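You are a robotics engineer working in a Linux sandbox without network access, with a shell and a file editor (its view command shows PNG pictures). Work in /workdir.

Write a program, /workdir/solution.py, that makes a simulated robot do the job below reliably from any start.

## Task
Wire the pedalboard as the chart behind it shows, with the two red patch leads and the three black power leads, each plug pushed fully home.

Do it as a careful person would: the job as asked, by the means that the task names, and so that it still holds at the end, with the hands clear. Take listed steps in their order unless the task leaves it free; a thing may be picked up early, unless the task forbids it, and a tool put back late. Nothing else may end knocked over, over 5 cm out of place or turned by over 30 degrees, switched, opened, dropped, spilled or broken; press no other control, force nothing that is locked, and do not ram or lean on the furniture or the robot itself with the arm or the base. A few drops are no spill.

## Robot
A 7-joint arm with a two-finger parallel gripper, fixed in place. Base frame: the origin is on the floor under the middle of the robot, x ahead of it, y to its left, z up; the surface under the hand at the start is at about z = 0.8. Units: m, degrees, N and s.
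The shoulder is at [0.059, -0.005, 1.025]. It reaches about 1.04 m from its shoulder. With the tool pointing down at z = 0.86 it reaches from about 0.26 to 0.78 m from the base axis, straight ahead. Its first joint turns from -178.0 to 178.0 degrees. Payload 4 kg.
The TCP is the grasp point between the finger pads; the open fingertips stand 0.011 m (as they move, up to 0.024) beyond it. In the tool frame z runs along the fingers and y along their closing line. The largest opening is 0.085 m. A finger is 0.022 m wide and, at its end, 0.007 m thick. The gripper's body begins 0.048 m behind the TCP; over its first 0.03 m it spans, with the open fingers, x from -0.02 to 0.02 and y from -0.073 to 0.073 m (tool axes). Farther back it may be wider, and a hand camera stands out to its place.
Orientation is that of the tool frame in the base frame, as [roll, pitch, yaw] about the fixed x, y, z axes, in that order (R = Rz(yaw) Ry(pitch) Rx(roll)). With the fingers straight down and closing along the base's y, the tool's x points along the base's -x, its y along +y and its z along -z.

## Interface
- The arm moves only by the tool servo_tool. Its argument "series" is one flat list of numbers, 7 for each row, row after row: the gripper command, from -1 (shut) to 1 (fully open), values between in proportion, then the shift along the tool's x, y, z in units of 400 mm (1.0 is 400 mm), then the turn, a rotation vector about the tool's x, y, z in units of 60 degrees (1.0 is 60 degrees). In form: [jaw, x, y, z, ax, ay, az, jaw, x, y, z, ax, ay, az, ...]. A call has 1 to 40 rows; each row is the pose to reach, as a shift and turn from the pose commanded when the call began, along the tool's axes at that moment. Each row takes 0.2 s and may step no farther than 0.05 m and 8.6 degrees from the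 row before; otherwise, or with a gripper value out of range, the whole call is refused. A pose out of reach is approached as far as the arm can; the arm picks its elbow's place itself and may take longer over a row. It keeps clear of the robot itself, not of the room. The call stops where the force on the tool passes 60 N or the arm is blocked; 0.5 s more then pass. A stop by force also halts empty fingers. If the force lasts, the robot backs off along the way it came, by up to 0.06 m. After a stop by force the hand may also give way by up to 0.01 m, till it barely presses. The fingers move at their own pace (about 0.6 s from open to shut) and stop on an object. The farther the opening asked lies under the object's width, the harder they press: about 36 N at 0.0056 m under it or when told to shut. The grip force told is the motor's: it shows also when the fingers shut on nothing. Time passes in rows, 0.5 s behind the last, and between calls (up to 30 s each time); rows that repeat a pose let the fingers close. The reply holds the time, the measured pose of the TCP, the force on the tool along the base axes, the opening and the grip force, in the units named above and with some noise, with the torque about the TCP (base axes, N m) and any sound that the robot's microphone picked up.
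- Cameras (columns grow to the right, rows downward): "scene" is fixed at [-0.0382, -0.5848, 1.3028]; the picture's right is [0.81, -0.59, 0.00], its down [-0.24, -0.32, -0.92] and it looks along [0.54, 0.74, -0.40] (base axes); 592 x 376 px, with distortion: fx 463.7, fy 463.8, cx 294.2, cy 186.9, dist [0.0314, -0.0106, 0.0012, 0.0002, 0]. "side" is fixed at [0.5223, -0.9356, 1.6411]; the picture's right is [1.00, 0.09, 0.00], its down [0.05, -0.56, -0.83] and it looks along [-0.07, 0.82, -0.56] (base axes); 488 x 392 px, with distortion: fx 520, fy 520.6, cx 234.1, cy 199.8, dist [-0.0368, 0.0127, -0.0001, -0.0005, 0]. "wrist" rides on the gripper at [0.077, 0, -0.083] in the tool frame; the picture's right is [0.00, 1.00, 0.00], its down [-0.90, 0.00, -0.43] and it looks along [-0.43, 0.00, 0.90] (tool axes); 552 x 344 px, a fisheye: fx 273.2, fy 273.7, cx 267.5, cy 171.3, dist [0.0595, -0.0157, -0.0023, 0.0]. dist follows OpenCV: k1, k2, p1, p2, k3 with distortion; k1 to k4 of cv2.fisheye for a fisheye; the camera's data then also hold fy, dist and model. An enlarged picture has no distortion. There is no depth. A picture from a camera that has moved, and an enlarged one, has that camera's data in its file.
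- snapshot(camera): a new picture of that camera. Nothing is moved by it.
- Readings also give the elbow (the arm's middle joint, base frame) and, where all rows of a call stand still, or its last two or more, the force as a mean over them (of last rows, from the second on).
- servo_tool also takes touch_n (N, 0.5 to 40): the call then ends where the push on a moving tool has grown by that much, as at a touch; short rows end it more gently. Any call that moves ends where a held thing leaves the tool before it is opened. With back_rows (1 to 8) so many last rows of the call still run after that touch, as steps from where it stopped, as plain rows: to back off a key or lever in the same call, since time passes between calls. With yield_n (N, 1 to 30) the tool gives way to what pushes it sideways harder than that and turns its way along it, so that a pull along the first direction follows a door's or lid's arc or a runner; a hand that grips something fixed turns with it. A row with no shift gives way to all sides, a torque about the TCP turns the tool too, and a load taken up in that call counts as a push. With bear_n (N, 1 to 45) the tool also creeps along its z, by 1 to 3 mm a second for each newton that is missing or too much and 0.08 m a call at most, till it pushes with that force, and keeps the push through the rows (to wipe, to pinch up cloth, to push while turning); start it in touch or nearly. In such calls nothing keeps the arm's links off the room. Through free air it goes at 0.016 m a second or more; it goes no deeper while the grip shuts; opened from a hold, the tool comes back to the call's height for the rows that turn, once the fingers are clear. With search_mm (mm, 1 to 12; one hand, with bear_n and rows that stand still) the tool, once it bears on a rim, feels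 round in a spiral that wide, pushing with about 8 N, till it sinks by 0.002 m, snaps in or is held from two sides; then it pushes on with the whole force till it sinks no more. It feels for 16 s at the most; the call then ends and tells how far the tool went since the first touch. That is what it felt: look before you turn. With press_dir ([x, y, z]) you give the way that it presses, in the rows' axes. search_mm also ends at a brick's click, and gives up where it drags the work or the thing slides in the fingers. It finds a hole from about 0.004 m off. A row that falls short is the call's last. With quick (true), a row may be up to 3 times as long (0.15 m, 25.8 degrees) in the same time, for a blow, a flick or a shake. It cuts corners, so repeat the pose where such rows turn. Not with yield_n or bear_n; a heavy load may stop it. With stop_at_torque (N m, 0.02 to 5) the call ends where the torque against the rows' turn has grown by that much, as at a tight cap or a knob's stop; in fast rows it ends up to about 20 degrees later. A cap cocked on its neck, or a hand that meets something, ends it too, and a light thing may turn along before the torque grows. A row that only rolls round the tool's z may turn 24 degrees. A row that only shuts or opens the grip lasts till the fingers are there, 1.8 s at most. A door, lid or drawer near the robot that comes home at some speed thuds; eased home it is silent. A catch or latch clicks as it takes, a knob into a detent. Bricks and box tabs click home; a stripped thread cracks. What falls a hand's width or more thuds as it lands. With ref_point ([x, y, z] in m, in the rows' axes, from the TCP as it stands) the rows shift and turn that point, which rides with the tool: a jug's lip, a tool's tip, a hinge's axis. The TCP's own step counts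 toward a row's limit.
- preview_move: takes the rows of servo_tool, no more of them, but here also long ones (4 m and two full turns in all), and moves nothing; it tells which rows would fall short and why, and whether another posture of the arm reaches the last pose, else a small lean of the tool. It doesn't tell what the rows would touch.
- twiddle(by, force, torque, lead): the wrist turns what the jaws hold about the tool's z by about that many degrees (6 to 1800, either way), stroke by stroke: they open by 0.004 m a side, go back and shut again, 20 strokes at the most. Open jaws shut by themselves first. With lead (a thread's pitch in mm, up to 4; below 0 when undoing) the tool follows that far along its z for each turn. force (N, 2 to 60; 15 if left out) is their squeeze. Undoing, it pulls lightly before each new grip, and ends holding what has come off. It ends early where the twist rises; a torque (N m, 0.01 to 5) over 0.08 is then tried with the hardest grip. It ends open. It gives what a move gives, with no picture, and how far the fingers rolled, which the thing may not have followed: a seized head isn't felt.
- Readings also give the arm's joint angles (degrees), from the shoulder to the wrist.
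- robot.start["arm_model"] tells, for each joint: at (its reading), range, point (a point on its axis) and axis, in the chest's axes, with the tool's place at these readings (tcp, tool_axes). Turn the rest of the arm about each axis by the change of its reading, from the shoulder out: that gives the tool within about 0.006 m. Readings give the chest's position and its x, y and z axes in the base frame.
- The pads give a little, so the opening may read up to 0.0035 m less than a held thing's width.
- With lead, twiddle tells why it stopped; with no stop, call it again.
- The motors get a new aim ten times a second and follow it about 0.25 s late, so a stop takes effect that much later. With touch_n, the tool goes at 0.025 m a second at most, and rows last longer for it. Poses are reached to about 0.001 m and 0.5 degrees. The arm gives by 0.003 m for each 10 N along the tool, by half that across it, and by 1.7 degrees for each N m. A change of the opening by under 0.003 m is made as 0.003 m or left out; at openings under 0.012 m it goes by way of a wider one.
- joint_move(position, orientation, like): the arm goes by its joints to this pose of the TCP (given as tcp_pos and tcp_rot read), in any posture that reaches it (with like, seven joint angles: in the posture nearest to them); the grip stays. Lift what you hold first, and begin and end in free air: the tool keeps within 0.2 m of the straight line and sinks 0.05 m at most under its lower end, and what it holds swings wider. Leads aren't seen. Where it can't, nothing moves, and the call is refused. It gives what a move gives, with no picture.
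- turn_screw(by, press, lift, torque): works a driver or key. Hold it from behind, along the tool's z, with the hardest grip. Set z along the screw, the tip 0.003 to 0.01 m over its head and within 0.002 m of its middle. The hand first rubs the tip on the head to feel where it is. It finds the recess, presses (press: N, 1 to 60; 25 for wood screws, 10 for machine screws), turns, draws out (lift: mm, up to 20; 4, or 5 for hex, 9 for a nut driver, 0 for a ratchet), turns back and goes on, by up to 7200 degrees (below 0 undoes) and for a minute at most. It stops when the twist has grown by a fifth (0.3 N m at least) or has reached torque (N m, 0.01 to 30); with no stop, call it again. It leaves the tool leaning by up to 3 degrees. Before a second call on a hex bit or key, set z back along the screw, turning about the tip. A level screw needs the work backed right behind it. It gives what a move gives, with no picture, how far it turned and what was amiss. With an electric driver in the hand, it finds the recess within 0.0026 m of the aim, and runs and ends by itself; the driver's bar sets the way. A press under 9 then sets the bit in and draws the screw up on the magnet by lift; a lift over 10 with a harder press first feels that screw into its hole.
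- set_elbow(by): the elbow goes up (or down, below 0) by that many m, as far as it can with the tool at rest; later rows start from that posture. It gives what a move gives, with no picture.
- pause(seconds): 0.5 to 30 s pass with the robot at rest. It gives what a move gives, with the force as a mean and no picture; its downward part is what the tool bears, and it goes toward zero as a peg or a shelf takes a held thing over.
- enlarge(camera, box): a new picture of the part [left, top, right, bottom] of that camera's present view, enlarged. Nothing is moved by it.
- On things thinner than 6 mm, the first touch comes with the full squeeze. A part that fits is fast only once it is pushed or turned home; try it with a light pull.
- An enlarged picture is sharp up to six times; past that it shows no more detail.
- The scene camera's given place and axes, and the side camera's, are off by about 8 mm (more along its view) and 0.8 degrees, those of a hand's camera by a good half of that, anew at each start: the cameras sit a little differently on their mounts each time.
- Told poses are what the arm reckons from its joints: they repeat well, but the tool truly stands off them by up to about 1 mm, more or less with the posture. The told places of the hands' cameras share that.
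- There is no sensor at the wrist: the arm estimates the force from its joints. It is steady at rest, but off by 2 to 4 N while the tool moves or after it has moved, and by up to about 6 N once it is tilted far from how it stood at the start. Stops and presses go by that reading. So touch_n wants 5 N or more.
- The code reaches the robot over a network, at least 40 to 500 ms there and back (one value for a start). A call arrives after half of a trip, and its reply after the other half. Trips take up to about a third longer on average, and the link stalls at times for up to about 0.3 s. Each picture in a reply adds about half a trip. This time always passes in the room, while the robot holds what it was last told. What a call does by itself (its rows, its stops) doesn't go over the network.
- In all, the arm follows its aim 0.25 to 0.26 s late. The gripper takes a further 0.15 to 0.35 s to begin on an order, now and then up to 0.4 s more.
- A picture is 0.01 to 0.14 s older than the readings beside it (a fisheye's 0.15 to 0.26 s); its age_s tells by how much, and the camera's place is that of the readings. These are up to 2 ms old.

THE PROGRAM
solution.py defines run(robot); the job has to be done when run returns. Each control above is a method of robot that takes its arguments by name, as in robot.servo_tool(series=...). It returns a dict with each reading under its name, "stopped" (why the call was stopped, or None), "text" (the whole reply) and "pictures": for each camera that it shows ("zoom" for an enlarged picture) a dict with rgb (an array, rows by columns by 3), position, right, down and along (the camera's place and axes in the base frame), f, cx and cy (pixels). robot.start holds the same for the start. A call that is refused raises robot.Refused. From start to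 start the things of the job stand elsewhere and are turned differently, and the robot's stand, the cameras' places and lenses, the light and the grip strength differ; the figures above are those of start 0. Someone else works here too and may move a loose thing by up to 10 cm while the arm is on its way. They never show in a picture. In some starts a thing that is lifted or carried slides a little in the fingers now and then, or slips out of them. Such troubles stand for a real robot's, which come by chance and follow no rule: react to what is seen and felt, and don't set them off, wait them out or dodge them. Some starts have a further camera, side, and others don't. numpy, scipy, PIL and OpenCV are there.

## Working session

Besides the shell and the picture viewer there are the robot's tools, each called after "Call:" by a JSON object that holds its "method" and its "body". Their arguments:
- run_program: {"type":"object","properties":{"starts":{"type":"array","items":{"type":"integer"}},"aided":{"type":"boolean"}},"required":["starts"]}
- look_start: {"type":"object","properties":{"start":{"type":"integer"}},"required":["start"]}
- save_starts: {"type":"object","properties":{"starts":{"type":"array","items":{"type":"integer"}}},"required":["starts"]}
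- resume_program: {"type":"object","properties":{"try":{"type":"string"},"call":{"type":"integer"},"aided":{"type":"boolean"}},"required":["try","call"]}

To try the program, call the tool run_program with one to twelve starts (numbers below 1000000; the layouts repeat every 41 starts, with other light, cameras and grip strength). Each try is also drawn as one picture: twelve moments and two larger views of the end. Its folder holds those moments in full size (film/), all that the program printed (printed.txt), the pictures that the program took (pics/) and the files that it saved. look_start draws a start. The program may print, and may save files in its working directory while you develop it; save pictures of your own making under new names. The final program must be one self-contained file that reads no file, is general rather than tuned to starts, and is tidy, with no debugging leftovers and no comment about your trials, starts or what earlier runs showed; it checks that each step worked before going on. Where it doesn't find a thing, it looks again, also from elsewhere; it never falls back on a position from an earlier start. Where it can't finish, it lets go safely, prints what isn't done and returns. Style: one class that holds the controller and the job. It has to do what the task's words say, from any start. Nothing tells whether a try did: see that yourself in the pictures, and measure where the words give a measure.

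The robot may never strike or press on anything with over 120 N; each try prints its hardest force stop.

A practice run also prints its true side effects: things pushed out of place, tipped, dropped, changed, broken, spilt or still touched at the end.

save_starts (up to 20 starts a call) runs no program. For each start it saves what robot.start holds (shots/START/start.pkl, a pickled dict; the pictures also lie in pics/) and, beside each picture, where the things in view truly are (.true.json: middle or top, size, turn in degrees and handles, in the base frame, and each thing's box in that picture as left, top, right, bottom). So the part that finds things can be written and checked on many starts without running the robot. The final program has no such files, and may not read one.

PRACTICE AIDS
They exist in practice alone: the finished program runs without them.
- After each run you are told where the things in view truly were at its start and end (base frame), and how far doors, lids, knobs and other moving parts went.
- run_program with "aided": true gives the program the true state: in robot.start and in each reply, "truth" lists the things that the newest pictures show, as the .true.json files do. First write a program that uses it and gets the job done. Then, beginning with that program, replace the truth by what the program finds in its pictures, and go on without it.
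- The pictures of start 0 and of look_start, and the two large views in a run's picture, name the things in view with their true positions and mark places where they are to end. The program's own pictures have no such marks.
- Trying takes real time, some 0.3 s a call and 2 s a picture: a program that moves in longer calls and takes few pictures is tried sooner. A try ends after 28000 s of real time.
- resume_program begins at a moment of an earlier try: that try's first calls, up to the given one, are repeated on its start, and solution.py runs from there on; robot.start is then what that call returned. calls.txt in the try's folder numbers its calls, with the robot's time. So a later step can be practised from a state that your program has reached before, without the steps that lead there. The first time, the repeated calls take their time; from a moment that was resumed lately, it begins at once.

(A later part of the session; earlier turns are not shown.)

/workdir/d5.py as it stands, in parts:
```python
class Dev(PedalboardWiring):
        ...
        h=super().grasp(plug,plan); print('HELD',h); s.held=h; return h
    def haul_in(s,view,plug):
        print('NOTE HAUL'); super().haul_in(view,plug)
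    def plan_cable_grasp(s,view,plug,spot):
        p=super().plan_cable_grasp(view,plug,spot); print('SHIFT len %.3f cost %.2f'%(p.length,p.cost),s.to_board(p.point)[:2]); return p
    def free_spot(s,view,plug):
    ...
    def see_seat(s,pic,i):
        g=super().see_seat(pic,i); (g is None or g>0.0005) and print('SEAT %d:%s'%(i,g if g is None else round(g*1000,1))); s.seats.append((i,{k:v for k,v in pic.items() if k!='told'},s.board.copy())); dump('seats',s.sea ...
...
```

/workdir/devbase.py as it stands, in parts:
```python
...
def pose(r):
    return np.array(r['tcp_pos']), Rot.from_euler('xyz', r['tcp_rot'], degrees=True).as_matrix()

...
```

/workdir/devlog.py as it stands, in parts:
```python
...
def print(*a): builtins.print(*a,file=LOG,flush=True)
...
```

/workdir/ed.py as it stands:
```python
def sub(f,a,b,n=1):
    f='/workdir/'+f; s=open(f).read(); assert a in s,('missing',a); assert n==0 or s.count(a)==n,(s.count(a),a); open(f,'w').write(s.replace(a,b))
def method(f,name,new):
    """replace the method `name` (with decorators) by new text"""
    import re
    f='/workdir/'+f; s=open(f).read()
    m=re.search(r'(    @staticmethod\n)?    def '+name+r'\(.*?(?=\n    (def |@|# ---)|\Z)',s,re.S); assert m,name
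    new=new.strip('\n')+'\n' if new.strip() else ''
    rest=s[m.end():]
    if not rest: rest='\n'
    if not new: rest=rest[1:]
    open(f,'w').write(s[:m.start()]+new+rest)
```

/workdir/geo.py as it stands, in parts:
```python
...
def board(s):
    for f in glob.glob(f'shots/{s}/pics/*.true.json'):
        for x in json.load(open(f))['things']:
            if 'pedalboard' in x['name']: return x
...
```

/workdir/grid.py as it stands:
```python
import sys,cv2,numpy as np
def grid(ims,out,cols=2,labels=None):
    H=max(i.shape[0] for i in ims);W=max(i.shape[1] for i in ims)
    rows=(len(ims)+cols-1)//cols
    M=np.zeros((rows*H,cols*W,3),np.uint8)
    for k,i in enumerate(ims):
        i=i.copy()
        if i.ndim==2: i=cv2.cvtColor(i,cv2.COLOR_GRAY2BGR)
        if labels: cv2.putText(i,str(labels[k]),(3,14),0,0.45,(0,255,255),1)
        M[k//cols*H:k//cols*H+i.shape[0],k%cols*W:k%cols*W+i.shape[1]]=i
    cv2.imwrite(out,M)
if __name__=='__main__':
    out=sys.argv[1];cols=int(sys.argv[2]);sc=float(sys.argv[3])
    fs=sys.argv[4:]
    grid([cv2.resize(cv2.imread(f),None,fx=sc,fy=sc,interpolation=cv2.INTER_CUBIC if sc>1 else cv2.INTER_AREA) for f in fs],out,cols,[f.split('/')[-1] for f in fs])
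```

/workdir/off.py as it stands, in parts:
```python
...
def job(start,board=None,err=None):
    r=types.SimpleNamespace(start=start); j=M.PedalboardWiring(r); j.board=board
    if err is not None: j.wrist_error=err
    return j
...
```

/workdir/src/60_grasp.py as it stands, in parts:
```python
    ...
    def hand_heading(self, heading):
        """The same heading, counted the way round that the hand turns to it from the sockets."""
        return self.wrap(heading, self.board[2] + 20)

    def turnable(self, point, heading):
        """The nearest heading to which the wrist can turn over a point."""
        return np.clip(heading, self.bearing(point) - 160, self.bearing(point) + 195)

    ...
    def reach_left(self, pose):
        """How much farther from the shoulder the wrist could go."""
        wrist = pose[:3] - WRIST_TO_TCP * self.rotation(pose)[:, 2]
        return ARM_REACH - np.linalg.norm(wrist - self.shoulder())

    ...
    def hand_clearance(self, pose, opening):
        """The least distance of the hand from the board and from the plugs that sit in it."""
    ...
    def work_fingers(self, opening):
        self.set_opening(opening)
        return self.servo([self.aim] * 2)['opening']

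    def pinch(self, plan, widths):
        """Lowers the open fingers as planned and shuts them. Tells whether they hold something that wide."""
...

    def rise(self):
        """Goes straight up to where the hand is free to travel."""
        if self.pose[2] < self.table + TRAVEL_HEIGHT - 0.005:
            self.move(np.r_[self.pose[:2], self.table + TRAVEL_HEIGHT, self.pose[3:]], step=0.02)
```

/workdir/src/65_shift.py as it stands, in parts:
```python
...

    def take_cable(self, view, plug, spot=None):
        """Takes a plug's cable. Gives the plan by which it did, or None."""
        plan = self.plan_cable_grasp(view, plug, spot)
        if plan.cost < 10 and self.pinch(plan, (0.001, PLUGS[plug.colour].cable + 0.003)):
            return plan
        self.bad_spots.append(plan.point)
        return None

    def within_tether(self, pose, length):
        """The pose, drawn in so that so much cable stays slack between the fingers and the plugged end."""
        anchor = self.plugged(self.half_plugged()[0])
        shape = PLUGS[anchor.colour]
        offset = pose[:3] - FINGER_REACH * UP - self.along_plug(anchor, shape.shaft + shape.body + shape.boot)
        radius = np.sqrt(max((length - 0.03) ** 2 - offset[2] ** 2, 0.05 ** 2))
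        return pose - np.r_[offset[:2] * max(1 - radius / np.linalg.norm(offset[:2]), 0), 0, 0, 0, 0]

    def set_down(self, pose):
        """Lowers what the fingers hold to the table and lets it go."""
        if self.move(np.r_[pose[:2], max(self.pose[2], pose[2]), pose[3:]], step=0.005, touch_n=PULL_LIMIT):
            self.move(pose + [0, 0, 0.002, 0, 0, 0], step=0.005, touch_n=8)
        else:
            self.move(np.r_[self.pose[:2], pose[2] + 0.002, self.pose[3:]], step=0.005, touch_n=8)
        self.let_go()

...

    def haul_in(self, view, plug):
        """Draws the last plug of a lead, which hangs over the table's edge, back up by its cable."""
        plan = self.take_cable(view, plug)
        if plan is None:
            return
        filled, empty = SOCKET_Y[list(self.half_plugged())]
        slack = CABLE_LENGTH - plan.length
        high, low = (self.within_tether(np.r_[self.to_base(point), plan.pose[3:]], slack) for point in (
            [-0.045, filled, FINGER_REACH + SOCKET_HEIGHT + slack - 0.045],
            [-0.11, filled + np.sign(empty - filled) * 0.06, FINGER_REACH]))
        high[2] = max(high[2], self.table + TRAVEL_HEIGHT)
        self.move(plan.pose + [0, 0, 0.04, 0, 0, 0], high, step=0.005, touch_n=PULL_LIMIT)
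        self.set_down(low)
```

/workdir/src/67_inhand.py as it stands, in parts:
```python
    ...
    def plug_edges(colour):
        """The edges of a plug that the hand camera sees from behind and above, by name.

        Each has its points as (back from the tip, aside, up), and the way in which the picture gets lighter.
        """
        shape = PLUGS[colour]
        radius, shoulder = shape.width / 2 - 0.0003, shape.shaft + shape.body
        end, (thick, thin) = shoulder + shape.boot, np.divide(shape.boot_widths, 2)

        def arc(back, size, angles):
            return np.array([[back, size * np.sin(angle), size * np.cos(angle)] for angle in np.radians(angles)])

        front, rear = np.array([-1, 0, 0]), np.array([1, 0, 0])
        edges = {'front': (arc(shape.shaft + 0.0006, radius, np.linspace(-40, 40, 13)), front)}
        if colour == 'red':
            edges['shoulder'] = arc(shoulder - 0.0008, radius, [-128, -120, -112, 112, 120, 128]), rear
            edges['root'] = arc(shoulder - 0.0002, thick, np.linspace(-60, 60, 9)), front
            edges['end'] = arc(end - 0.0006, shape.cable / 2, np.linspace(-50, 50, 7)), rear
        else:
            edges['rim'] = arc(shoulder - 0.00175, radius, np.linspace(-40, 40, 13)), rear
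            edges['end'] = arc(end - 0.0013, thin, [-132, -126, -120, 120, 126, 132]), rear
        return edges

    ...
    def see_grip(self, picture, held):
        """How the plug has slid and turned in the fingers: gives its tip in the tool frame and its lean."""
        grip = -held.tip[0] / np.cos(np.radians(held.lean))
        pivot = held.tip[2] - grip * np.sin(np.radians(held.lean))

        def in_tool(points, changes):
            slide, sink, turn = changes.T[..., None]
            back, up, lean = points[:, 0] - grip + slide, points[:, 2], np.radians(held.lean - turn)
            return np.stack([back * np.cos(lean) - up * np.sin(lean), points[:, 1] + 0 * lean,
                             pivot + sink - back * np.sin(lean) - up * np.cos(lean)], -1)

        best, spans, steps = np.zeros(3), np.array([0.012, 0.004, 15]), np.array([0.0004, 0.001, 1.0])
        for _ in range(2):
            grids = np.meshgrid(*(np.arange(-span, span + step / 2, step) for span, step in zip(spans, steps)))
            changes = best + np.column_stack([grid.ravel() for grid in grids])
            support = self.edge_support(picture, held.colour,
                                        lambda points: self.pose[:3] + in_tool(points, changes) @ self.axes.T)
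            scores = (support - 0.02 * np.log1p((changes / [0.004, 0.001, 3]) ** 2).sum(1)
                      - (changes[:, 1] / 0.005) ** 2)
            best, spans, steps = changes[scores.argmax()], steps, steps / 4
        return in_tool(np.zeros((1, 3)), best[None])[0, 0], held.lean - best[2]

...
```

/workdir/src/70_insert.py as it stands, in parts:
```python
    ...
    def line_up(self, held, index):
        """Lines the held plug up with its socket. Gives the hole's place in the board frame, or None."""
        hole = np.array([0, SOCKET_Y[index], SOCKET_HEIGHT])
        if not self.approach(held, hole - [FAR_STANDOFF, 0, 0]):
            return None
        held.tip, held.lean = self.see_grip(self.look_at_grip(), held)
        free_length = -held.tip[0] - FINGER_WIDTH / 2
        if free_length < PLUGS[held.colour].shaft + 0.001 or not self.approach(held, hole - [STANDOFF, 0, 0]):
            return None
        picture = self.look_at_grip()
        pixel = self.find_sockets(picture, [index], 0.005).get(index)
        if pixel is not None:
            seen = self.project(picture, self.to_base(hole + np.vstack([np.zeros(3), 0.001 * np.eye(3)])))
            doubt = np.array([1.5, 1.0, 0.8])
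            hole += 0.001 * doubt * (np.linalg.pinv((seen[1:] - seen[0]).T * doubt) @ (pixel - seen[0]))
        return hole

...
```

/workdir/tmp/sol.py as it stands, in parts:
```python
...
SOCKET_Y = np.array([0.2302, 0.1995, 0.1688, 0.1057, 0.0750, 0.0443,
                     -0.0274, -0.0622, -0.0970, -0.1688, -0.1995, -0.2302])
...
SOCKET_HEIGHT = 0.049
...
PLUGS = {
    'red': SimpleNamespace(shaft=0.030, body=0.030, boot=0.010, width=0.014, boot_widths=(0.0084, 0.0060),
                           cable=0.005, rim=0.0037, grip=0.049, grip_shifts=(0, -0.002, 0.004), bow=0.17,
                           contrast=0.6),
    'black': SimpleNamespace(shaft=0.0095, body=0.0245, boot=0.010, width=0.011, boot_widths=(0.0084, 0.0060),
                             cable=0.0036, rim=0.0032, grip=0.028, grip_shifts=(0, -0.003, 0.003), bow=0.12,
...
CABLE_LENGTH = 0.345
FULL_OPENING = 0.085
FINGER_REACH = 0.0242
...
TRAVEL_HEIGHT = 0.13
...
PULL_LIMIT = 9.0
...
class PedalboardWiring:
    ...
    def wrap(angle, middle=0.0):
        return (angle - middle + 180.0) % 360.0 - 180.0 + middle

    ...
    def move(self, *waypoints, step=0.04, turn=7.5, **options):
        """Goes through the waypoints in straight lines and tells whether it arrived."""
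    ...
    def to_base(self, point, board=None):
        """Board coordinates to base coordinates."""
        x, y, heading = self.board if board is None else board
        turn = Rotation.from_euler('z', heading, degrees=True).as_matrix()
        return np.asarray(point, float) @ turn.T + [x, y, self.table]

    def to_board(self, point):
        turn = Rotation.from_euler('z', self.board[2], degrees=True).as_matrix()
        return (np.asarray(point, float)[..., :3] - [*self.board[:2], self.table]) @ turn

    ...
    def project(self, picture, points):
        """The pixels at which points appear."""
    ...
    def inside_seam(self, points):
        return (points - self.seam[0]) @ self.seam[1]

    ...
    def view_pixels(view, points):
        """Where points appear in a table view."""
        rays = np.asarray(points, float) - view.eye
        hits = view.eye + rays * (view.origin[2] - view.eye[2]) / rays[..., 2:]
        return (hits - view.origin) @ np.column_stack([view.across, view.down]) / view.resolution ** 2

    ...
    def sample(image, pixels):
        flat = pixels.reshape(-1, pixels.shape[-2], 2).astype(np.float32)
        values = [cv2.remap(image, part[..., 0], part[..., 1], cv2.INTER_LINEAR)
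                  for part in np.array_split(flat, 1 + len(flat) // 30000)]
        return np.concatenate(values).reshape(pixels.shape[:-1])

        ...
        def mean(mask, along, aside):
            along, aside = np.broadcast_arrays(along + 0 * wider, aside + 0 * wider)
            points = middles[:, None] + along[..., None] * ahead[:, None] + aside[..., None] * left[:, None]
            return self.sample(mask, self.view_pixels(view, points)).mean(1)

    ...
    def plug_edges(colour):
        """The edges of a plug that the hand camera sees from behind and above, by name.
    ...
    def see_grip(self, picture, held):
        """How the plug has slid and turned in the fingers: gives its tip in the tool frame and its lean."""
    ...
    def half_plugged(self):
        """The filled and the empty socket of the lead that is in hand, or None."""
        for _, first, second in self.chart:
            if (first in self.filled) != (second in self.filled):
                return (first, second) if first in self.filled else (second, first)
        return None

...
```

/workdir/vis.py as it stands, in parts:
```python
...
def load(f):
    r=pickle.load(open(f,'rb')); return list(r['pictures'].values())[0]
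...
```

View /workdir/tmp/g.png

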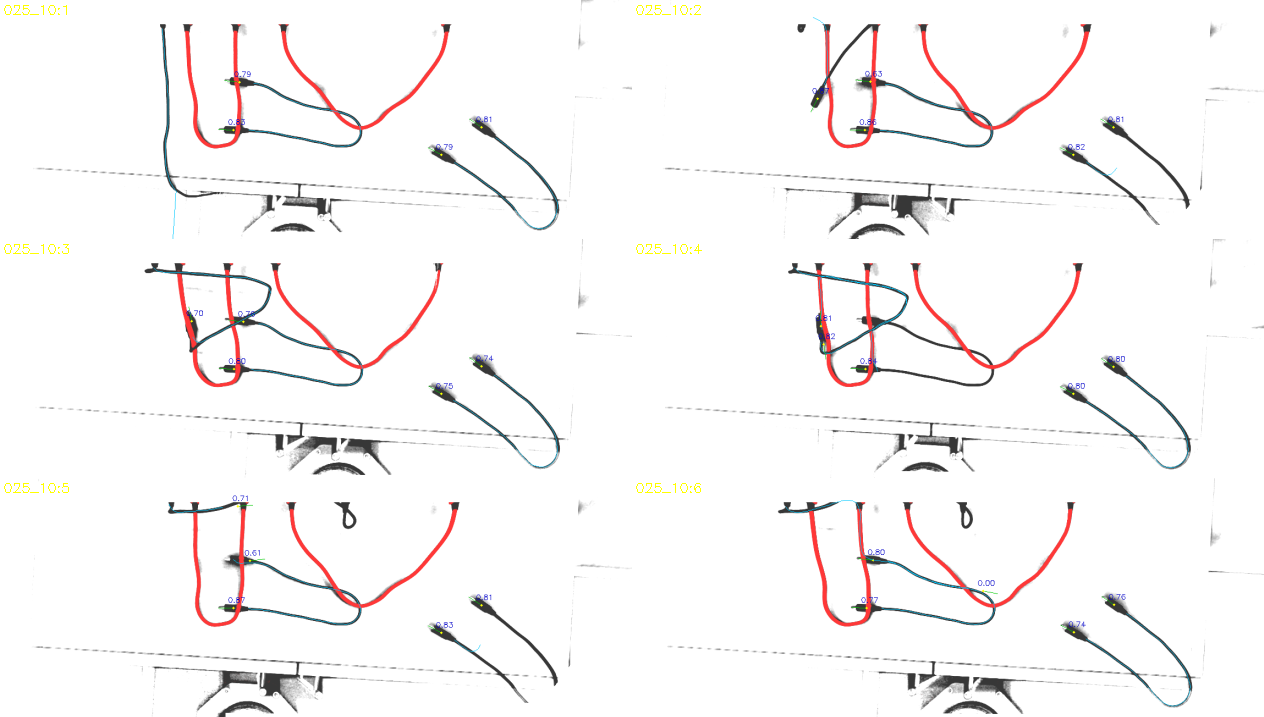

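```bash
cd /workdir && cat > lg.sh <<'E'
#!/bin/bash
# lg.sh RUN_START from_step to_step
awk -v a="$2" -v b="$3" '/^PLUGS /{k=$2} k>=a&&k<=b' runs/${1/_/_start}/log.txt | grep -v "enlarge\|snapshot\|^COL\|^PLUGS" | sed -E 's/ t[0-9.]+ / /; s/q=\[[^]]*\]//; s/\b0\.([0-9]{3})[0-9]*/.\1/g; s/ +/ /g; s/rot=\[([^,]*), ([^,]*), ([^]]*)\]/r\3/; s/.touch_n.: /T/; s/servo/s/; s/the push on the tool grew by/push/' | cut -c1-${4:-135}
E
chmod +x lg.sh; ./lg.sh 025_10 2 2 | sed -n 8,30p; echo ...; ./lg.sh 025_10 4 4 | sed -n 14,45p; echo ...; ./lg.sh 025_10 10 10
```

```text
 #31 s10 b=[-.127 .196 .129] r9.5 F=[-0.8, -0.4, 0.3] op=.016 {'mean force': [-1.16, -0.28, 0.12]}
 #32 s20 {T10} b=[-.128 .196 .038] r9.5 F=[0.3, -0.9, 0.3] op=.016 
 #33 s10 {T6} b=[-.128 .196 .030] r9.5 F=[0.1, 0.2, 1.0] op=.016 
 #34 s2 b=[-.128 .196 .030] r9.5 F=[0.2, 0.2, 1.1] op=.010 {'mean force': [0.16, 0.24, 1.04]}
HELD namespace(colour='black', tip=array([-.024, 0. , .020]), lean=0, opening=.010, taken_at=array([ .263, .445, .830, 189.5 , -39. , -
 #35 s11 {T9.0} b=[-.128 .196 .130] r9.4 F=[-0.8, -1.3, 0.3] op=.010 
 #36 s24 {T9.0} b=[-.080 -.027 .130] r-131.8 F=[-0.7, 0.1, 0.9] op=.010 
 #37 s14 {T10} b=[-.080 -.027 .069] r-131.7 F=[-0.1, 0.0, 1.2] op=.010 
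 #38 s5 b=[-.079 -.027 .069] r-131.7 F=[-1.9, 1.6, -0.1] op=.010 {'mean force': [-1.59, 1.21, -0.01]}
GRIP g(3.6,-0.4,0)
GRIP ERR(-1.7,0.8,0|1)
NOTE nolineup
HOLE None
 #40 s8 {T9.0} b=[-.079 -.027 .100] r-131.7 F=[-0.5, 2.4, 0.2] op=.010 
 #41 s40 {T9.0} b=[-.122 .168 .100] r-8.6 F=[-0.7, -0.6, 2.3] op=.010 
 #42 s7 {T9.0} b=[-.128 .196 0.1 ] r9.6 F=[-0.4, -0.8, 0.9] op=.010 
 #43 s15 {T8} b=[-.127 .196 .032] r9.5 F=[-0.9, -0.2, 2.7] op=.010 
 #44 s2 b=[-.127 .196 .032] r9.5 F=[-0.8, -0.2, 1.7] op=.019 {'mean force': [-0.91, -0.18, 2.17]}
 #45 s9 b=[-.128 .196 .129] r9.5 F=[-0.4, -1.0, 0.0] op=.019 {'mean force': [-0.22, -1.1, 0.44]}
 #46 s24 b=[-.120 -.000 .309] r-131.4 F=[-0.4, 1.8, 1.6] op=.085 {'mean force': [-0.42, 1.79, 1.29]}
 #47 joint0 b=[-.119 .000 .310] r-131.3 F=[0.7, 1.4, 0.4] op=.085 
 #49 s7 b=[-.120 -.100 .310] r-131.8 F=[-1.1, 1.4, 2.3] op=.085 {'mean force': [-1.02, 0.85, 1.62]}
...
 #86 s13 {T10} b=[-.080 -.027 .069] r-131.9 F=[-2.0, 1.7, -0.1] op=.010 
 #87 s5 b=[-.080 -.027 0.07 ] r-131.9 F=[-2.0, 1.8, -0.1] op=.010 {'mean force': [-1.93, 1.74, -0.11]}
GRIP g(2.8,-4.0,11)
GRIP ERR(-3.7,2.7,11|16)
 #89 s10 {T10} b=[-.038 -.027 .069] r-131.6 F=[-3.1, 1.7, 0.7] op=.010 
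 #90 s5 b=[-.038 -.027 0.07 ] r-131.6 F=[-3.1, 1.7, 0.7] op=.010 {'mean force': [-3.13, 1.72, 0.69]}
HOLE [-0.4 -0. -0.1]
 #92 s5 b=[-.025 -.027 .070] r-131.7 F=[-0.7, 1.4, 0.4] op=.010 {'mean force': [-0.93, 1.06, 0.53]}
 #93 s8 {T5} b=[-.019 -.027 0.07 ] r-131.7 F=[-1.8, -0.1, 1.0] op=.010 stopped in row 5: the force on the tool changed by as much as wa
 #94 s7 {'bear_n': 10, 'press_dir': [-.981, .001, -.192], 'ref_point': [-.022, 0.0, .017]} b=[-.016 -.027 .070] r-131.6 F=[-8.5, -7.1, 
 #95 s3 {'bear_n': 10, 'press_dir': [-.978, -.000, -.204], 'ref_point': [-.022, 0.0, .017], 'search_mm': 4} b=[-.012 -.022 .080] r-131.
NOTE search
 #96 s7 {'bear_n': 10, 'press_dir': [-.980, -.004, -.194], 'ref_point': [-.022, 0.0, .017]} b=[-.008 -.023 .080] r-131.2 F=[-9.1, -4.9,
PUSH FAIL d9.4
 #97 s5 {'bear_n': 2, 'press_dir': [-.979, -.006, -.201], 'ref_point': [-.022, 0.0, .017]} b=[-.008 -.022 .080] r-131.3 F=[-5.4, 0.3, 2
 #98 s34 {T10} b=[-.072 -.023 .080] r-131.3 F=[-2.2, 2.4, 1.8] op=0.0 
 #99 s2 b=[-.071 -.022 .079] r-131.3 F=[-1.2, 1.7, 1.0] op=.016 {'mean force': [-1.42, 1.82, 1.09]}
 #100 s7 b=[-.071 -.023 .130] r-131.4 F=[-1.3, 0.5, -0.3] op=.016 {'mean force': [-1.11, 0.54, 0.11]}
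 #101 s9 b=[-.120 .000 .309] r-131.8 F=[0.0, 0.4, 1.4] op=.084 {'mean force': [-0.25, 0.2, 1.42]}
 #102 joint0 b=[-.119 -.000 .310] r-131.8 F=[-0.3, 0.2, 1.1] op=.084 
 #104 s12 b=[-.087 .230 .139] r-131.3 F=[1.0, 2.0, 0.8] op=.084 {'mean force': [0.13, 2.09, 0.69]}
 #106 s8 b=[-.085 .074 .139] r-131.7 F=[-0.5, -0.2, 1.5] op=.084 {'mean force': [-0.63, 0.04, 1.54]}
 #108 s8 b=[-.084 -.062 .139] r-131.7 F=[-0.6, 0.6, -0.4] op=.084 {'mean force': [-0.84, 0.45, -0.21]}
 #110 s8 b=[-.084 -.214 .139] r-131.7 F=[-1.0, 0.3, 2.4] op=.084 {'mean force': [-0.5, 0.23, 1.69]}
NOTE located [ 0. 0. -0.1]
 #112 s11 b=[-.120 .000 .309] r-131.7 F=[0.2, 1.4, 2.3] op=.084 {'mean force': [-0.26, 1.4, 2.22]}
 #113 joint0 b=[-.120 .000 .310] r-131.7 F=[-0.3, 0.4, 0.4] op=.084 
 #115 s7 b=[-.120 .099 .309] r-131.7 F=[-0.3, 1.1, 1.6] op=.084 {'mean force': [-0.51, 1.15, 1.49]}
...
STEP 10 black [-0.16 -0.05] -140 -> 6 None
 #206 s23 b=[-.159 -.049 0.2 ] r88.6 F=[-1.4, 0.0, 0.3] op=.021 {'mean force': [-1.37, -0.05, 0.4]}
 #207 s7 b=[-.212 -.042 .129] r88.6 F=[0.0, 0.8, 2.0] op=.021 {'mean force': [-0.15, 0.88, 1.48]}
NOTE nomeasure
SPOT [-0.14 .005] -68
SHIFT len .012 cost 6.20 [-.134 -.027]
 #209 s6 b=[-.134 -.027 .129] r88.1 F=[-1.9, 1.2, 0.4] op=.017 {'mean force': [-1.46, 1.51, 0.62]}
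 #210 s21 {T10} b=[-.133 -.027 .032 ] r88.1 F=[-0.2, 2.4, 0.1] op=.017 
 #211 s9 {T6} b=[-.134 -.027 .024] r87.6 F=[-2.0, 1.4, 2.1] op=.017 
 #212 s2 b=[-.134 -.027 .024] r87.6 F=[-2.0, 1.4, 2.1] op=.003 {'mean force': [-2.01, 1.39, 2.05]}
 #213 s14 {T9.0} b=[-.119 -.015 .076] r87.6 F=[-0.1, -0.2, 0.4] op=.003 
 #214 s14 {T9.0} b=[-.142 .020 .075] r147.0 F=[3.6, 0.5, -0.2] op=.003 stopped in row 12: the force on the tool changed by as much as w
 #215 s11 {T8} b=[-.142 .020 .028] r147.0 F=[5.8, -0.7, 1.6] op=.003 
 #216 s2 b=[-.141 .018 .028] r147.2 F=[-2.8, -0.3, 1.7] op=.017 {'mean force': [-1.93, 0.26, 1.66]}
 #217 s10 b=[-.140 .021 .126] r146.9 F=[4.6, 5.0, -9.7] op=.018 {'mean force': [5.02, 5.47, -9.97]}
Stopped: a plug could not be found, taken or pushed home.
Not done: the black lead from TUNER 9V to POWER 1.
Not done: the black lead from DRIVE 9V to POWER 2.
Not done: the black lead from POWER 3 to ECHO 9V.
 #218 s8 b=[-.143 .022 .252] r147.2 F=[-1.6, 1.5, 2.9] op=.085 {'mean force': [-1.02, 1.29, 1.47]}
DONE 5 218
```

View /workdir/runs/025_start10/film.png

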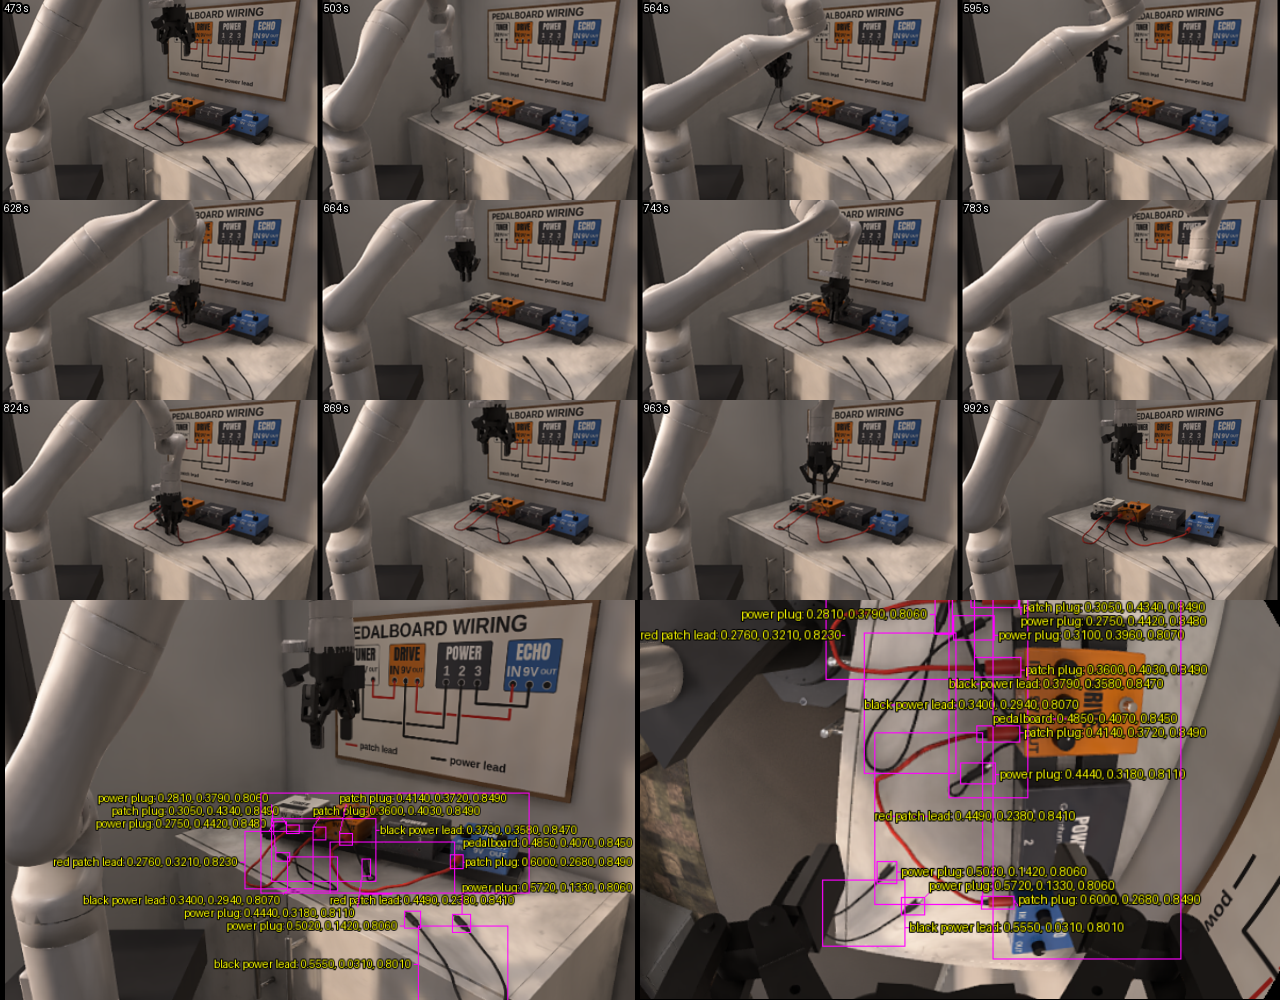

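```bash
cd /workdir && cat t_grip.py; grep -h "GRIP" runs/02[135]*/log.txt | tr '\n' ' '
```

```text
from off import *
import time
start=pickle.load(open('shots/1/start.pkl','rb'))
M.PW=float(sys.argv[1]); M.SW=float(sys.argv[2])
rng=np.random.default_rng(0)
rows=[]
for d in sorted(sum([glob.glob('runs/%s_*'%a) for a in sys.argv[3:]],[])):
    for k,g in enumerate(pickle.load(open(d+'/grips.pkl','rb'))):
      if g['pose'][2]<0.855: continue
      for pert in (0,1,-1):
        j=job(start,g['board']); j.pose=g['pose']; j.axes=g['axes']; h=types.SimpleNamespace(**g['held'])
        a=np.radians(7*pert); piv=np.array([0,0,h.tip[2]+h.tip[0]*np.tan(np.radians(h.lean))]); v=h.tip-piv
        h.tip=piv+np.array([v[0]*np.cos(a)+v[2]*np.sin(a),0,v[2]*np.cos(a)-v[0]*np.sin(a)])+np.array([rng.uniform(-.004,.004),0,rng.uniform(-.001,.001)])*abs(pert); h.lean+=7*pert
        t=time.time(); tip,lean=j.see_grip(g['pic'],h); t=time.time()-t
        c=j.axes.T@(g['truth'][1]-j.pose[:3]); L=0.035 if h.colour=='red' else 0.022
        p=np.radians(lean); ce=tip+L*np.array([np.cos(p),0,-np.sin(p)])
        e=(ce-c)*1000; wp=g['pose'][4]-lean; tt=g['truth'][2]-90
        rows.append((h.colour[0],abs(pert),e[0],e[2],wp-tt))
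        if abs(abs(wp)-abs(tt))>3.5 or abs(e[2])>2.5: print(d[5:],k,pert,h.colour,'err',e[[0,2]].round(1),'pitch %.1f'%wp,tt)
for c in 'rb':
    for up in (0,1):
        R=np.array([r[2:] for r in rows if r[0]==c and r[1]==up]); print(c,up,len(R),'med',np.median(R,0).round(2),'mad',(1.48*np.median(abs(R-np.median(R,0)),0)).round(2)[:3],'max',abs(R).max(0).round(1)[:3],(abs(R[:,2])>3).sum())
print(t)
GRIP g(0.5,-0.0,-0>0.1,-0.3,-0|0) GRIP g(0.4,0.5,-0>-1.0,0.3,0|2) GRIP g(0.1,-0.1,0>-0.6,-0.3,1|0) GRIP g(0.6,0.0,0>-0.2,-0.2,0|0) GRIP g(-0.1,0.4,-0>-0.4,0.2,0|0) GRIP g(0.5,0.0,-0>-0.2,-0.1,0|0) GRIP g(0.1,0.2,-0>-0.4,-0.1,-0|0) GRIP g(-0.5,-0.3,-0>-0.7,-0.2,0|0) GRIP g(0.4,-0.4,0>-0.2,-0.4,0|0) GRIP g(0.1,-0.0,0>-0.7,-0.0,0|1) GRIP g(0.8,0.1,0>0.4,-0.1,0|0) GRIP g(0.9,-0.1,-0>0.6,-0.3,0|0) GRIP g(0.8,-0.5,-0>0.6,-0.7,0|0) GRIP g(0.4,0.1,-0>0.1,0.1,0|0) GRIP g(1.1,0.5,-0>0.5,0.0,0|0) GRIP g(1.2,-0.2,-0>0.5,-0.4,-0|0) GRIP g(0.5,-0.1,-0>-0.2,-0.1,-0|0) GRIP g(1.0,1.3,-0>-0.4,1.0,-0|1) GRIP g(0.4,-0.2,-0>-0.1,-0.2,0|0) GRIP g(0.0,0.2,-0>-0.4,0.2,-0|0) GRIP g(1.4,-0.0,-0>0.1,-0.0,-0|0) GRIP g(2.1,0.3,0>-0.3,0.5,0|0) GRIP g(1.8,0.0,0>-0.3,0.3,0|0) GRIP g(2.2,-0.2,0>-0.0,0.0,-0|0) GRIP g(2.1,-0.2,0>-0.0,-0.2,0|0) GRIP g(2.4,0.3,0>-0.2,0.6,0|0) GRIP g(1.9,0.3,-0>-0.1,0.5,-0|0) GRIP g(1.1,0.7,-0>-1.3,0.9,-0|0) GRIP g(2.0,0.3,-0>-0.5,0.9,2|2) GRIP g(1.8,0.0,-0>-1.1,0.5,1|2) GRIP g(1.3,0.1,0>-0.6,0.5,1|1) GRIP g(1.0,0.5,-0>-0.7,1.1,1|2) GRIP g(1.3,-0.4,-0>0.0,-0.2,-0|-1) GRIP g(5.3,0.1,-0>-0.0,-0.2,-0|0) GRIP g(2.1,0.1,-0>0.0,-0.5,-1|0) GRIP g(0.8,-0.1,-0>-0.1,-0.4,-1|0) GRIP g(0.9,0.1,-0>-0.7,0.1,-0|0) GRIP g(2.6,0.0,-0>-0.4,0.5,0|0) GRIP g(2.0,-0.1,-0>-0.5,-0.1,-0|0) GRIP g(0.1,-0.7,-0>-1.4,0.2,2|3) GRIP g(0.1,0.1,0>-1.1,0.5,1|2) GRIP g(1.7,-0.7,-0>-0.8,0.1,1|1) GRIP g(1.4,-0.9,-0>-1.0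,-0.0,2|4) GRIP g(-1.0,-0.9,-0>-1.4,0.1,-0|1) GRIP g(-0.6,-1.0,-0>-0.7,-0.1,1|2) GRIP g(1.3,-0.1,0>-0.6,0.1,-0|0) GRIP g(-0.2,-0.1,-0>-0.7,0.0,-1|0) GRIP g(-0.1,0.1,-0>-2.2,1.8,-1|0) GRIP g(-0.6,-1.8,-0>0.1,-1.0,4|5) GRIP g(1.7,0.1,-0>0.5,-0.5,-1|0) GRIP g(-1.6,0.1,0>-3.6,3.5,-2|1) GRIP g(-2.5,-0.3,-0>-0.6,-0.6,0|0) GRIP g(0.3,-3.3,4) GRIP ERR(1.7,-2.9,4|1) GRIP g(3.0,0.5,-0) GRIP g(1.7,-2.6,3) GRIP ERR(1.8,-0.5,3|2) GRIP ERR(-1.7,-0.1,2|2) GRIP ERR(-1.6,0.1,0|0) GRIP ERR(-1.5,0.1,1|1) GRIP ERR(-1.8,-0.4,0|0) GRIP g(-0.4,-7.5,16) GRIP ERR(2.5,1.5,16|0) GRIP g(3.6,-0.4,0) GRIP ERR(-1.7,0.8,0|1) GRIP g(2.8,-4.0,11) GRIP ERR(-3.7,2.7,11|16) 
```

```bash
cd /workdir && cat > t_go.py <<'E'
from off import *
start=pickle.load(open('shots/1/start.pkl','rb')); ims=[];L=[];n=0
for d in sorted(sum([glob.glob('runs/%s_*'%a) for a in sys.argv[1:]],[])):
    if not os.path.exists(d+'/grips.pkl'): continue
    for k,g in enumerate(pickle.load(open(d+'/grips.pkl','rb'))):
        j=job(start,g['board']); j.pose=g['pose']; j.axes=g['axes']; h=types.SimpleNamespace(**g['held'])
        tip,lean=j.see_grip(g['pic'],h); n+=1
        if g['truth'][0]=='none': continue
        c=j.axes.T@(g['truth'][1]-j.pose[:3]); Lc=0.035 if h.colour=='red' else 0.022
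        p=np.radians(lean); e=(tip+Lc*np.array([np.cos(p),0,-np.sin(p)])-c)*1000; wp=g['pose'][4]-lean; tt=g['truth'][2]-90
        if abs(abs(wp)-abs(tt))>2.8 or abs(e[2])>1.7 or abs(e[0])>2.2:
            im=g['pic']['rgb'][:,:,::-1].copy(); im=(255*(im/255.)**0.6).astype(np.uint8); pts=[]
            for name,(P,w) in j.plug_edges(h.colour).items():
                T=tip+np.stack([P[:,0]*np.cos(p)-P[:,2]*np.sin(p),P[:,1],-P[:,0]*np.sin(p)-P[:,2]*np.cos(p)],-1)
                px=j.project(g['pic'],j.pose[:3]+T@j.axes.T); pts.append(px)
                for q in px: cv2.circle(im,(int(q[0]),int(q[1])),1,(0,255,0),-1)
            m=np.vstack(pts).mean(0).astype(int); im=cv2.copyMakeBorder(im,200,200,200,200,0)[m[1]+200-170:m[1]+200+150,m[0]+200-100:m[0]+200+100]
            ims.append(im); L.append('%s:%d'%(d[5:].replace('start',''),k)); print(L[-1],h.colour,e[[0,2]].round(1),'%.1f'%wp,tt,'lean0',h.lean,h.tip.round(4))
print(n); ims and grid(ims,'tmp/g.png',6,L)
E
python3 t_go.py 023 025
```

```text
023_10:1 red [-1.7  2.9] 3.8 1 lean0 0 [-0.0476 -0.      0.0194]
023_6:4 black [-2.5 -1.5] 15.6 0 lean0 0 [-0.0275  0.      0.0204]
025_10:1 black [ 3.7 -2.7] 11.3 16 lean0 0 [-0.0249 -0.      0.0211]
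54
```

View /workdir/tmp/g.png

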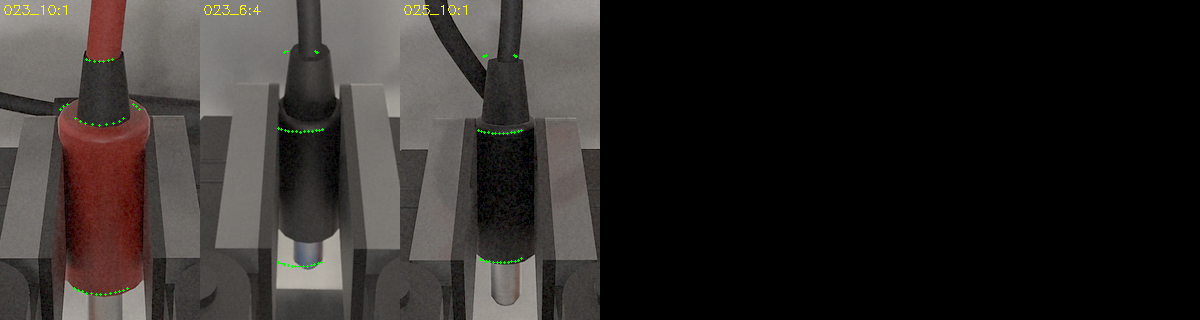

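```bash
cd /workdir && cp src/67_inhand.py tmp/67_old.py && cat > t_grip.py <<'E'
from off import *
import time
start=pickle.load(open('shots/1/start.pkl','rb'))
rng=np.random.default_rng(0)
rows=[];ts=[]
for d in sorted(sum([glob.glob('runs/%s_*'%a) for a in sys.argv[1:]],[])):
    if not os.path.exists(d+'/grips.pkl'): continue
    lat=[]
    for k,g in enumerate(pickle.load(open(d+'/grips.pkl','rb'))):
      if g['truth'][0]=='none' or g['pose'][2]<0.855: continue
      j=job(start,g['board']); j.pose=g['pose']; j.axes=g['axes']
      if j.to_board(j.pose)[0]>-0.07: continue
      for pert in (0,rng.choice([1,-1])):
        h=types.SimpleNamespace(**g['held'])
        a=np.radians(7*pert); piv=np.array([0,0,h.tip[2]+h.tip[0]*np.tan(np.radians(h.lean))]); v=h.tip-piv
        h.tip=piv+np.array([v[0]*np.cos(a)+v[2]*np.sin(a),0,v[2]*np.cos(a)-v[0]*np.sin(a)])+np.array([rng.uniform(-.004,.004),0,rng.uniform(-.001,.001)])*abs(pert); h.lean+=7*pert
        t=time.time(); tip,lean=j.see_grip(g['pic'],h); ts.append(time.time()-t)
        c=j.axes.T@(g['truth'][1]-j.pose[:3]); L=0.035 if h.colour=='red' else 0.022
        p=np.radians(lean); ce=tip+L*np.array([np.cos(p),0,-np.sin(p)])
        e=(ce-c)*1000; wp=g['pose'][4]-lean; tt=g['truth'][2]-90
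        rows.append((h.colour[0],abs(pert),e[0],e[2],abs(wp)-abs(tt)))
        if not pert: lat.append((tip[1]*1000,c[1]*1000))
        if abs(abs(wp)-abs(tt))>4.5 or abs(e[2])>2.7: print(d[5:],k,pert,h.colour,'err',e[[0,2]].round(1),'pitch %.1f'%wp,tt)
    if lat and os.environ.get('LAT'): print(d[5:],'seen/true',np.mean(lat,0).round(2),np.std(lat,0).round(2))
for c in 'rb':
    for up in (0,1):
        R=np.array([r[2:] for r in rows if r[0]==c and r[1]==up]); print(c,up,len(R),'med',np.median(R,0).round(2),'rms',np.sqrt((R**2).mean(0)).round(2),'max',abs(R).max(0).round(1),(abs(R[:,2])>3).sum())
print(np.mean(ts))
E
python3 t_grip.py 021 022 023 025; python3 - <<'E'
from ed import *
f='src/67_inhand.py'
sub(f,"""        edges = {'front': (arc(shape.shaft + 0.0006, radius, np.linspace(-40, 40, 13)), front)}
""","""        sides = np.array([[shoulder + share * shape.boot, side * (thick + share * (thin - thick)), 0]
                          for share in np.linspace(0.45, 0.75, 4) for side in (-1, 1)])
        edges = {'front': (arc(shape.shaft + 0.0006, radius, np.linspace(-55, 55, 13)), front),
                 'sides': (sides, np.sign(sides) * [0, 1, 0])}
""")
sub(f,"slide, sink, turn = changes.T[..., None]","slide, sink, turn, aside = changes.T[..., None]")
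sub(f,"points[:, 1] + 0 * lean,","points[:, 1] + aside,")
sub(f,"best, spans, steps = np.zeros(3), np.array([0.012, 0.004, 15]), np.array([0.0004, 0.001, 1.0])","best, spans, steps = np.zeros(4), np.array([0.012, 0.004, 18, 0.0012]), np.array([0.0005, 0.001, 1.5, 0.0006])")
sub(f,"[0.004, 0.001, 3])","[0.004, 0.001, 3, 0.002])")
E
LAT=1 python3 t_grip.py 021 022 023 025
```

```text
023_start10 1 0 red err [-1.7  2.9] pitch 3.8 1
023_start10 1 1 red err [-2.3  3.3] pitch 5.0 1
023_start12 7 -1 red err [-2.  -5.3] pitch 18.8 1
023_start6 4 0 black err [-2.5 -1.5] pitch 15.6 0
023_start6 4 -1 black err [ 2.4 -0.9] pitch 19.3 0
023_start6 9 -1 black err [-2.2 -2.4] pitch 15.2 0
023_start8 3 1 black err [-6.5  4.3] pitch -16.4 0
023_start8 5 -1 red err [-2.4 -5.2] pitch 20.5 0
025_start10 1 0 black err [ 3.7 -2.7] pitch 11.3 16
r 0 51 med [ 0.23 -0.03  0.2 ] rms [0.76 0.56 0.81] max [1.8 2.9 2.8] 0
r 1 51 med [ 0.14 -0.21  0.65] rms [1.09 1.3  3.99] max [ 2.4  5.3 20.5] 3
b 0 55 med [0.22 0.06 0.3 ] rms [0.92 0.58 2.28] max [ 3.7  2.7 15.6] 2
b 1 55 med [ 0.39 -0.1   0.45] rms [1.36 1.1  4.11] max [ 6.5  4.3 19.3] 4
0.1023938295976171
021_start11 seen/true [-0.26 -0.09] [0.16 0.29]
021_start17 seen/true [ 0.18 -0.12] [0.17 0.32]
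021_start2 seen/true [ 1.   -0.64] [0.12 0.28]
021_start23 seen/true [-1.11  0.01] [0.17 0.28]
023_start10 1 1 red err [-2.3  3.4] pitch 4.8 1
023_start10 seen/true [ 0.54 -0.47] [0.07 0.18]
023_start12 seen/true [ 1.36 -0.09] [0.19 0.21]
023_start13 seen/true [-0.51 -0.04] [0.2  0.27]
023_start4 seen/true [-0.33 -0.23] [0.19 0.4 ]
023_start6 seen/true [1.23 0.01] [0.15 0.34]
023_start8 seen/true [-1.22 -0.1 ] [0.26 0.19]
025_start10 1 0 black err [ 3.6 -2.8] pitch 10.4 16
025_start10 seen/true [ 0.52 -0.74] [0.07 0.09]
r 0 51 med [-0.18  0.08  0.25] rms [0.7  0.51 0.68] max [1.8 2.7 2.5] 0
r 1 51 med [-0.31  0.06  0.47] rms [0.95 0.76 1.02] max [2.3 3.4 3.8] 1
b 0 55 med [ 0.36 -0.01  0.2 ] rms [0.85 0.56 0.85] max [3.6 2.8 5.6] 1
b 1 55 med [ 0.4  -0.14  0.83] rms [0.9 0.8 1.2] max [3.4 2.7 4.2] 1
0.38602784669624185
```

```bash
cd /workdir && python3 - <<'E'
from ed import *
sub('src/67_inhand.py',"[0.012, 0.004, 18, 0.0012]","[0.012, 0.004, 18, 0.0018]")
sub('src/70_insert.py',"if free_length < PLUGS[held.colour].shaft + 0.001 or","if free_length < PLUGS[held.colour].shaft or")
method('src/60_grasp.py','rise','''
    def rise(self):
        """Takes the empty hand up to where it is free to travel, opening wider while a cable holds it back."""
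        top = np.r_[self.pose[:2], self.table + TRAVEL_HEIGHT, self.pose[3:]]
        for opening in (0.035, 0.06, FULL_OPENING):
            start = self.pose
            if start[2] > top[2] - 0.005 or self.move(top, step=0.005, touch_n=7):
                return
            self.move(np.r_[top[:2], max(self.pose[2] - 0.015, start[2]), top[3:]])
            self.work_fingers(opening)
''')
f='src/65_shift.py'
method(f,'plan_cable_grasp','''
    def plan_cable_grasp(self, view, plug, spot):
        """The best way to take a plug's cable, as near to the plug as there is room, or None."""
        plans, opening = [], 0.017
        for count in range(2, min(40, len(plug.cable) - 2)):
            point, ahead = plug.cable[count], plug.cable[count - 2] - plug.cable[count + 2]
            heading = np.degrees(np.arctan2(ahead[1], ahead[0]))
            turn = self.wrap(spot.heading - heading)
            seen = self.sample(view.mask[plug.colour], self.view_pixels(view, plug.cable[count - 2:count + 3]))
            clutter = self.clutter([view], point, heading, 0.013, 0.006, 0.018)
            if seen.mean() < 0.6 or clutter > 0.25 or self.inside_seam(point) < 0.004:
                continue
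            cost = (0.05 * count + 0.1 * max(count - 18, 0) + 6 * clutter
                    + sum(np.exp(-(np.linalg.norm(point - bad) / 0.012) ** 2) for bad in self.bad_spots))
            for half_turn in (0, 180):
                pose = np.array([*point[:2], self.table + FINGER_REACH + 0.0003,
                                 self.hand_heading(heading + half_turn), 0, 0])
                room = min(self.hand_clearance(pose, opening) - 0.005, self.reach_left(pose))
                lost_turn = abs(self.turnable(spot.middle, pose[3] + turn) - pose[3] - turn)
                if room > 0 and self.turnable(point, pose[3]) == pose[3]:
                    plans.append(SimpleNamespace(pose=pose, opening=opening, depth=0.004, point=point,
                                                 heading=heading, turn=turn, length=0.006 * count,
                                                 cost=cost + lost_turn / 50 + half_turn / 900))
        return min(plans, key=lambda plan: plan.cost, default=None)
''')
method(f,'take_cable','''
    def take_cable(self, view, plug, spot):
        """Takes a plug's cable, to bring the plug to a spot. Gives the plan by which it did, or None."""
        plan = self.plan_cable_grasp(view, plug, spot)
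        if plan is None or self.pinch(plan, (0.001, PLUGS[plug.colour].cable + 0.002)):
            return plan
        self.bad_spots.append(plan.point)
        return None
''')
method(f,'haul_in','''
    def haul_in(self, view, plug):
        """Draws the last plug of a lead back up over the table's edge and lays the lead down in a bow."""
        filled, empty = SOCKET_Y[list(self.half_plugged())]
        side = np.sign(empty - filled)
        bend = SimpleNamespace(middle=self.to_base([-0.18, filled + side * 0.07, FINGER_REACH]),
                               heading=self.board[2] + side * 90)
        plan = self.take_cable(view, plug, bend)
        if plan is None:
            return
        slack, heading = CABLE_LENGTH - plan.length, self.turnable(bend.middle, plan.pose[3] + plan.turn)
        height = max(FINGER_REACH + SOCKET_HEIGHT + slack - 0.05, TRAVEL_HEIGHT)
        heights = height, min(height, FINGER_REACH + plan.length + 0.01)
        high, lower, low = (self.within_tether(np.r_[point, heading, 0, 0], slack) for point in (
            *self.to_base([[-0.09, filled + side * 0.05, z] for z in heights]), bend.middle))
        self.move(plan.pose + [0, 0, 0.04, 0, 0, 0], high, lower, low + [0, 0, 0.02, 0, 0, 0],
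                  step=0.005, touch_n=PULL_LIMIT)
        self.set_down(low)
''')
sub('d5.py',"p=super().plan_cable_grasp(view,plug,spot); print(","p=super().plan_cable_grasp(view,plug,spot); print('NOTE nocable') if p is None else print(")
sub('d5.py',"    def haul_in(","""    def rise(s):
        n=s.robot.n; super().rise()
        if s.robot.n-n>1: print('NOTE RISESTOP')
    def haul_in(""")
E
cat > t_seat3.py <<'E'
from off import *
start=pickle.load(open('shots/1/start.pkl','rb'))
for d in sorted(sum([glob.glob('runs/%s_*'%a) for a in sys.argv[1:]],[])):
    if not os.path.exists(d+'/seats.pkl'): continue
    o=[]
    for i,p,b in pickle.load(open(d+'/seats.pkl','rb')):
        j=job(start,b); g=j.see_seat(p,i); o.append('-' if g is None else round(g*1000,1))
        for e in (0,11):
            if e//3==i//3 and j.see_seat(p,e) is not None: o.append('FALSE')
    print(d[5:],*o)
E
python3 t_seat3.py 021 023 | sed 's/ 0\./ ./g; s/-0\./-./g' | cut -c1-200; python3 mkres.py 023_10 9
```

```text
021_start11 -.4 -.6 1.6 .0 .6 -.2 -.4 -.8 -.2 -.6
021_start17 -.2 -.8 -.4 -.6 -.6 -1.0 .6 -.6 -.4 -.6
021_start2 1.2 1.2 .4 1.6 .2 -.2 1.2 .0 -.4 -.6 .0 -.8 -.4 -1.2
021_start23 .0 -.4 .0 -.2 -.2 -.4 .0 -1.0 .0 1.0
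023_start10 -.4 -.6 -.2 .0 .0 -.4 -.4 -.4 -.2 .0
023_start12 -1.0 -.8 -.8 -.8 -.6 -.6 -.6 -.6 -.4 -.2
023_start13 .2 .0 .2 .4 -.2 -.2 -.4 -.8 -.2 -.6
023_start4 -.2 -.8 -.6 -.4 -.4 -.6 -.6 -.8 -.8 -.6
023_start6 -.2 -.4 .0 .0 -.2 -.6 .0 .2 .0 5.4 .0 .2 .2 .2 .0 -.4 .0 .2 -.2 -.4
023_start8 -.2 -.8 -.4 -.6 -1.2 -.8 -.4 -.4 -1.0 -.4 -.4 .2 -.6 -.6
1684 solution.py
call 266
```

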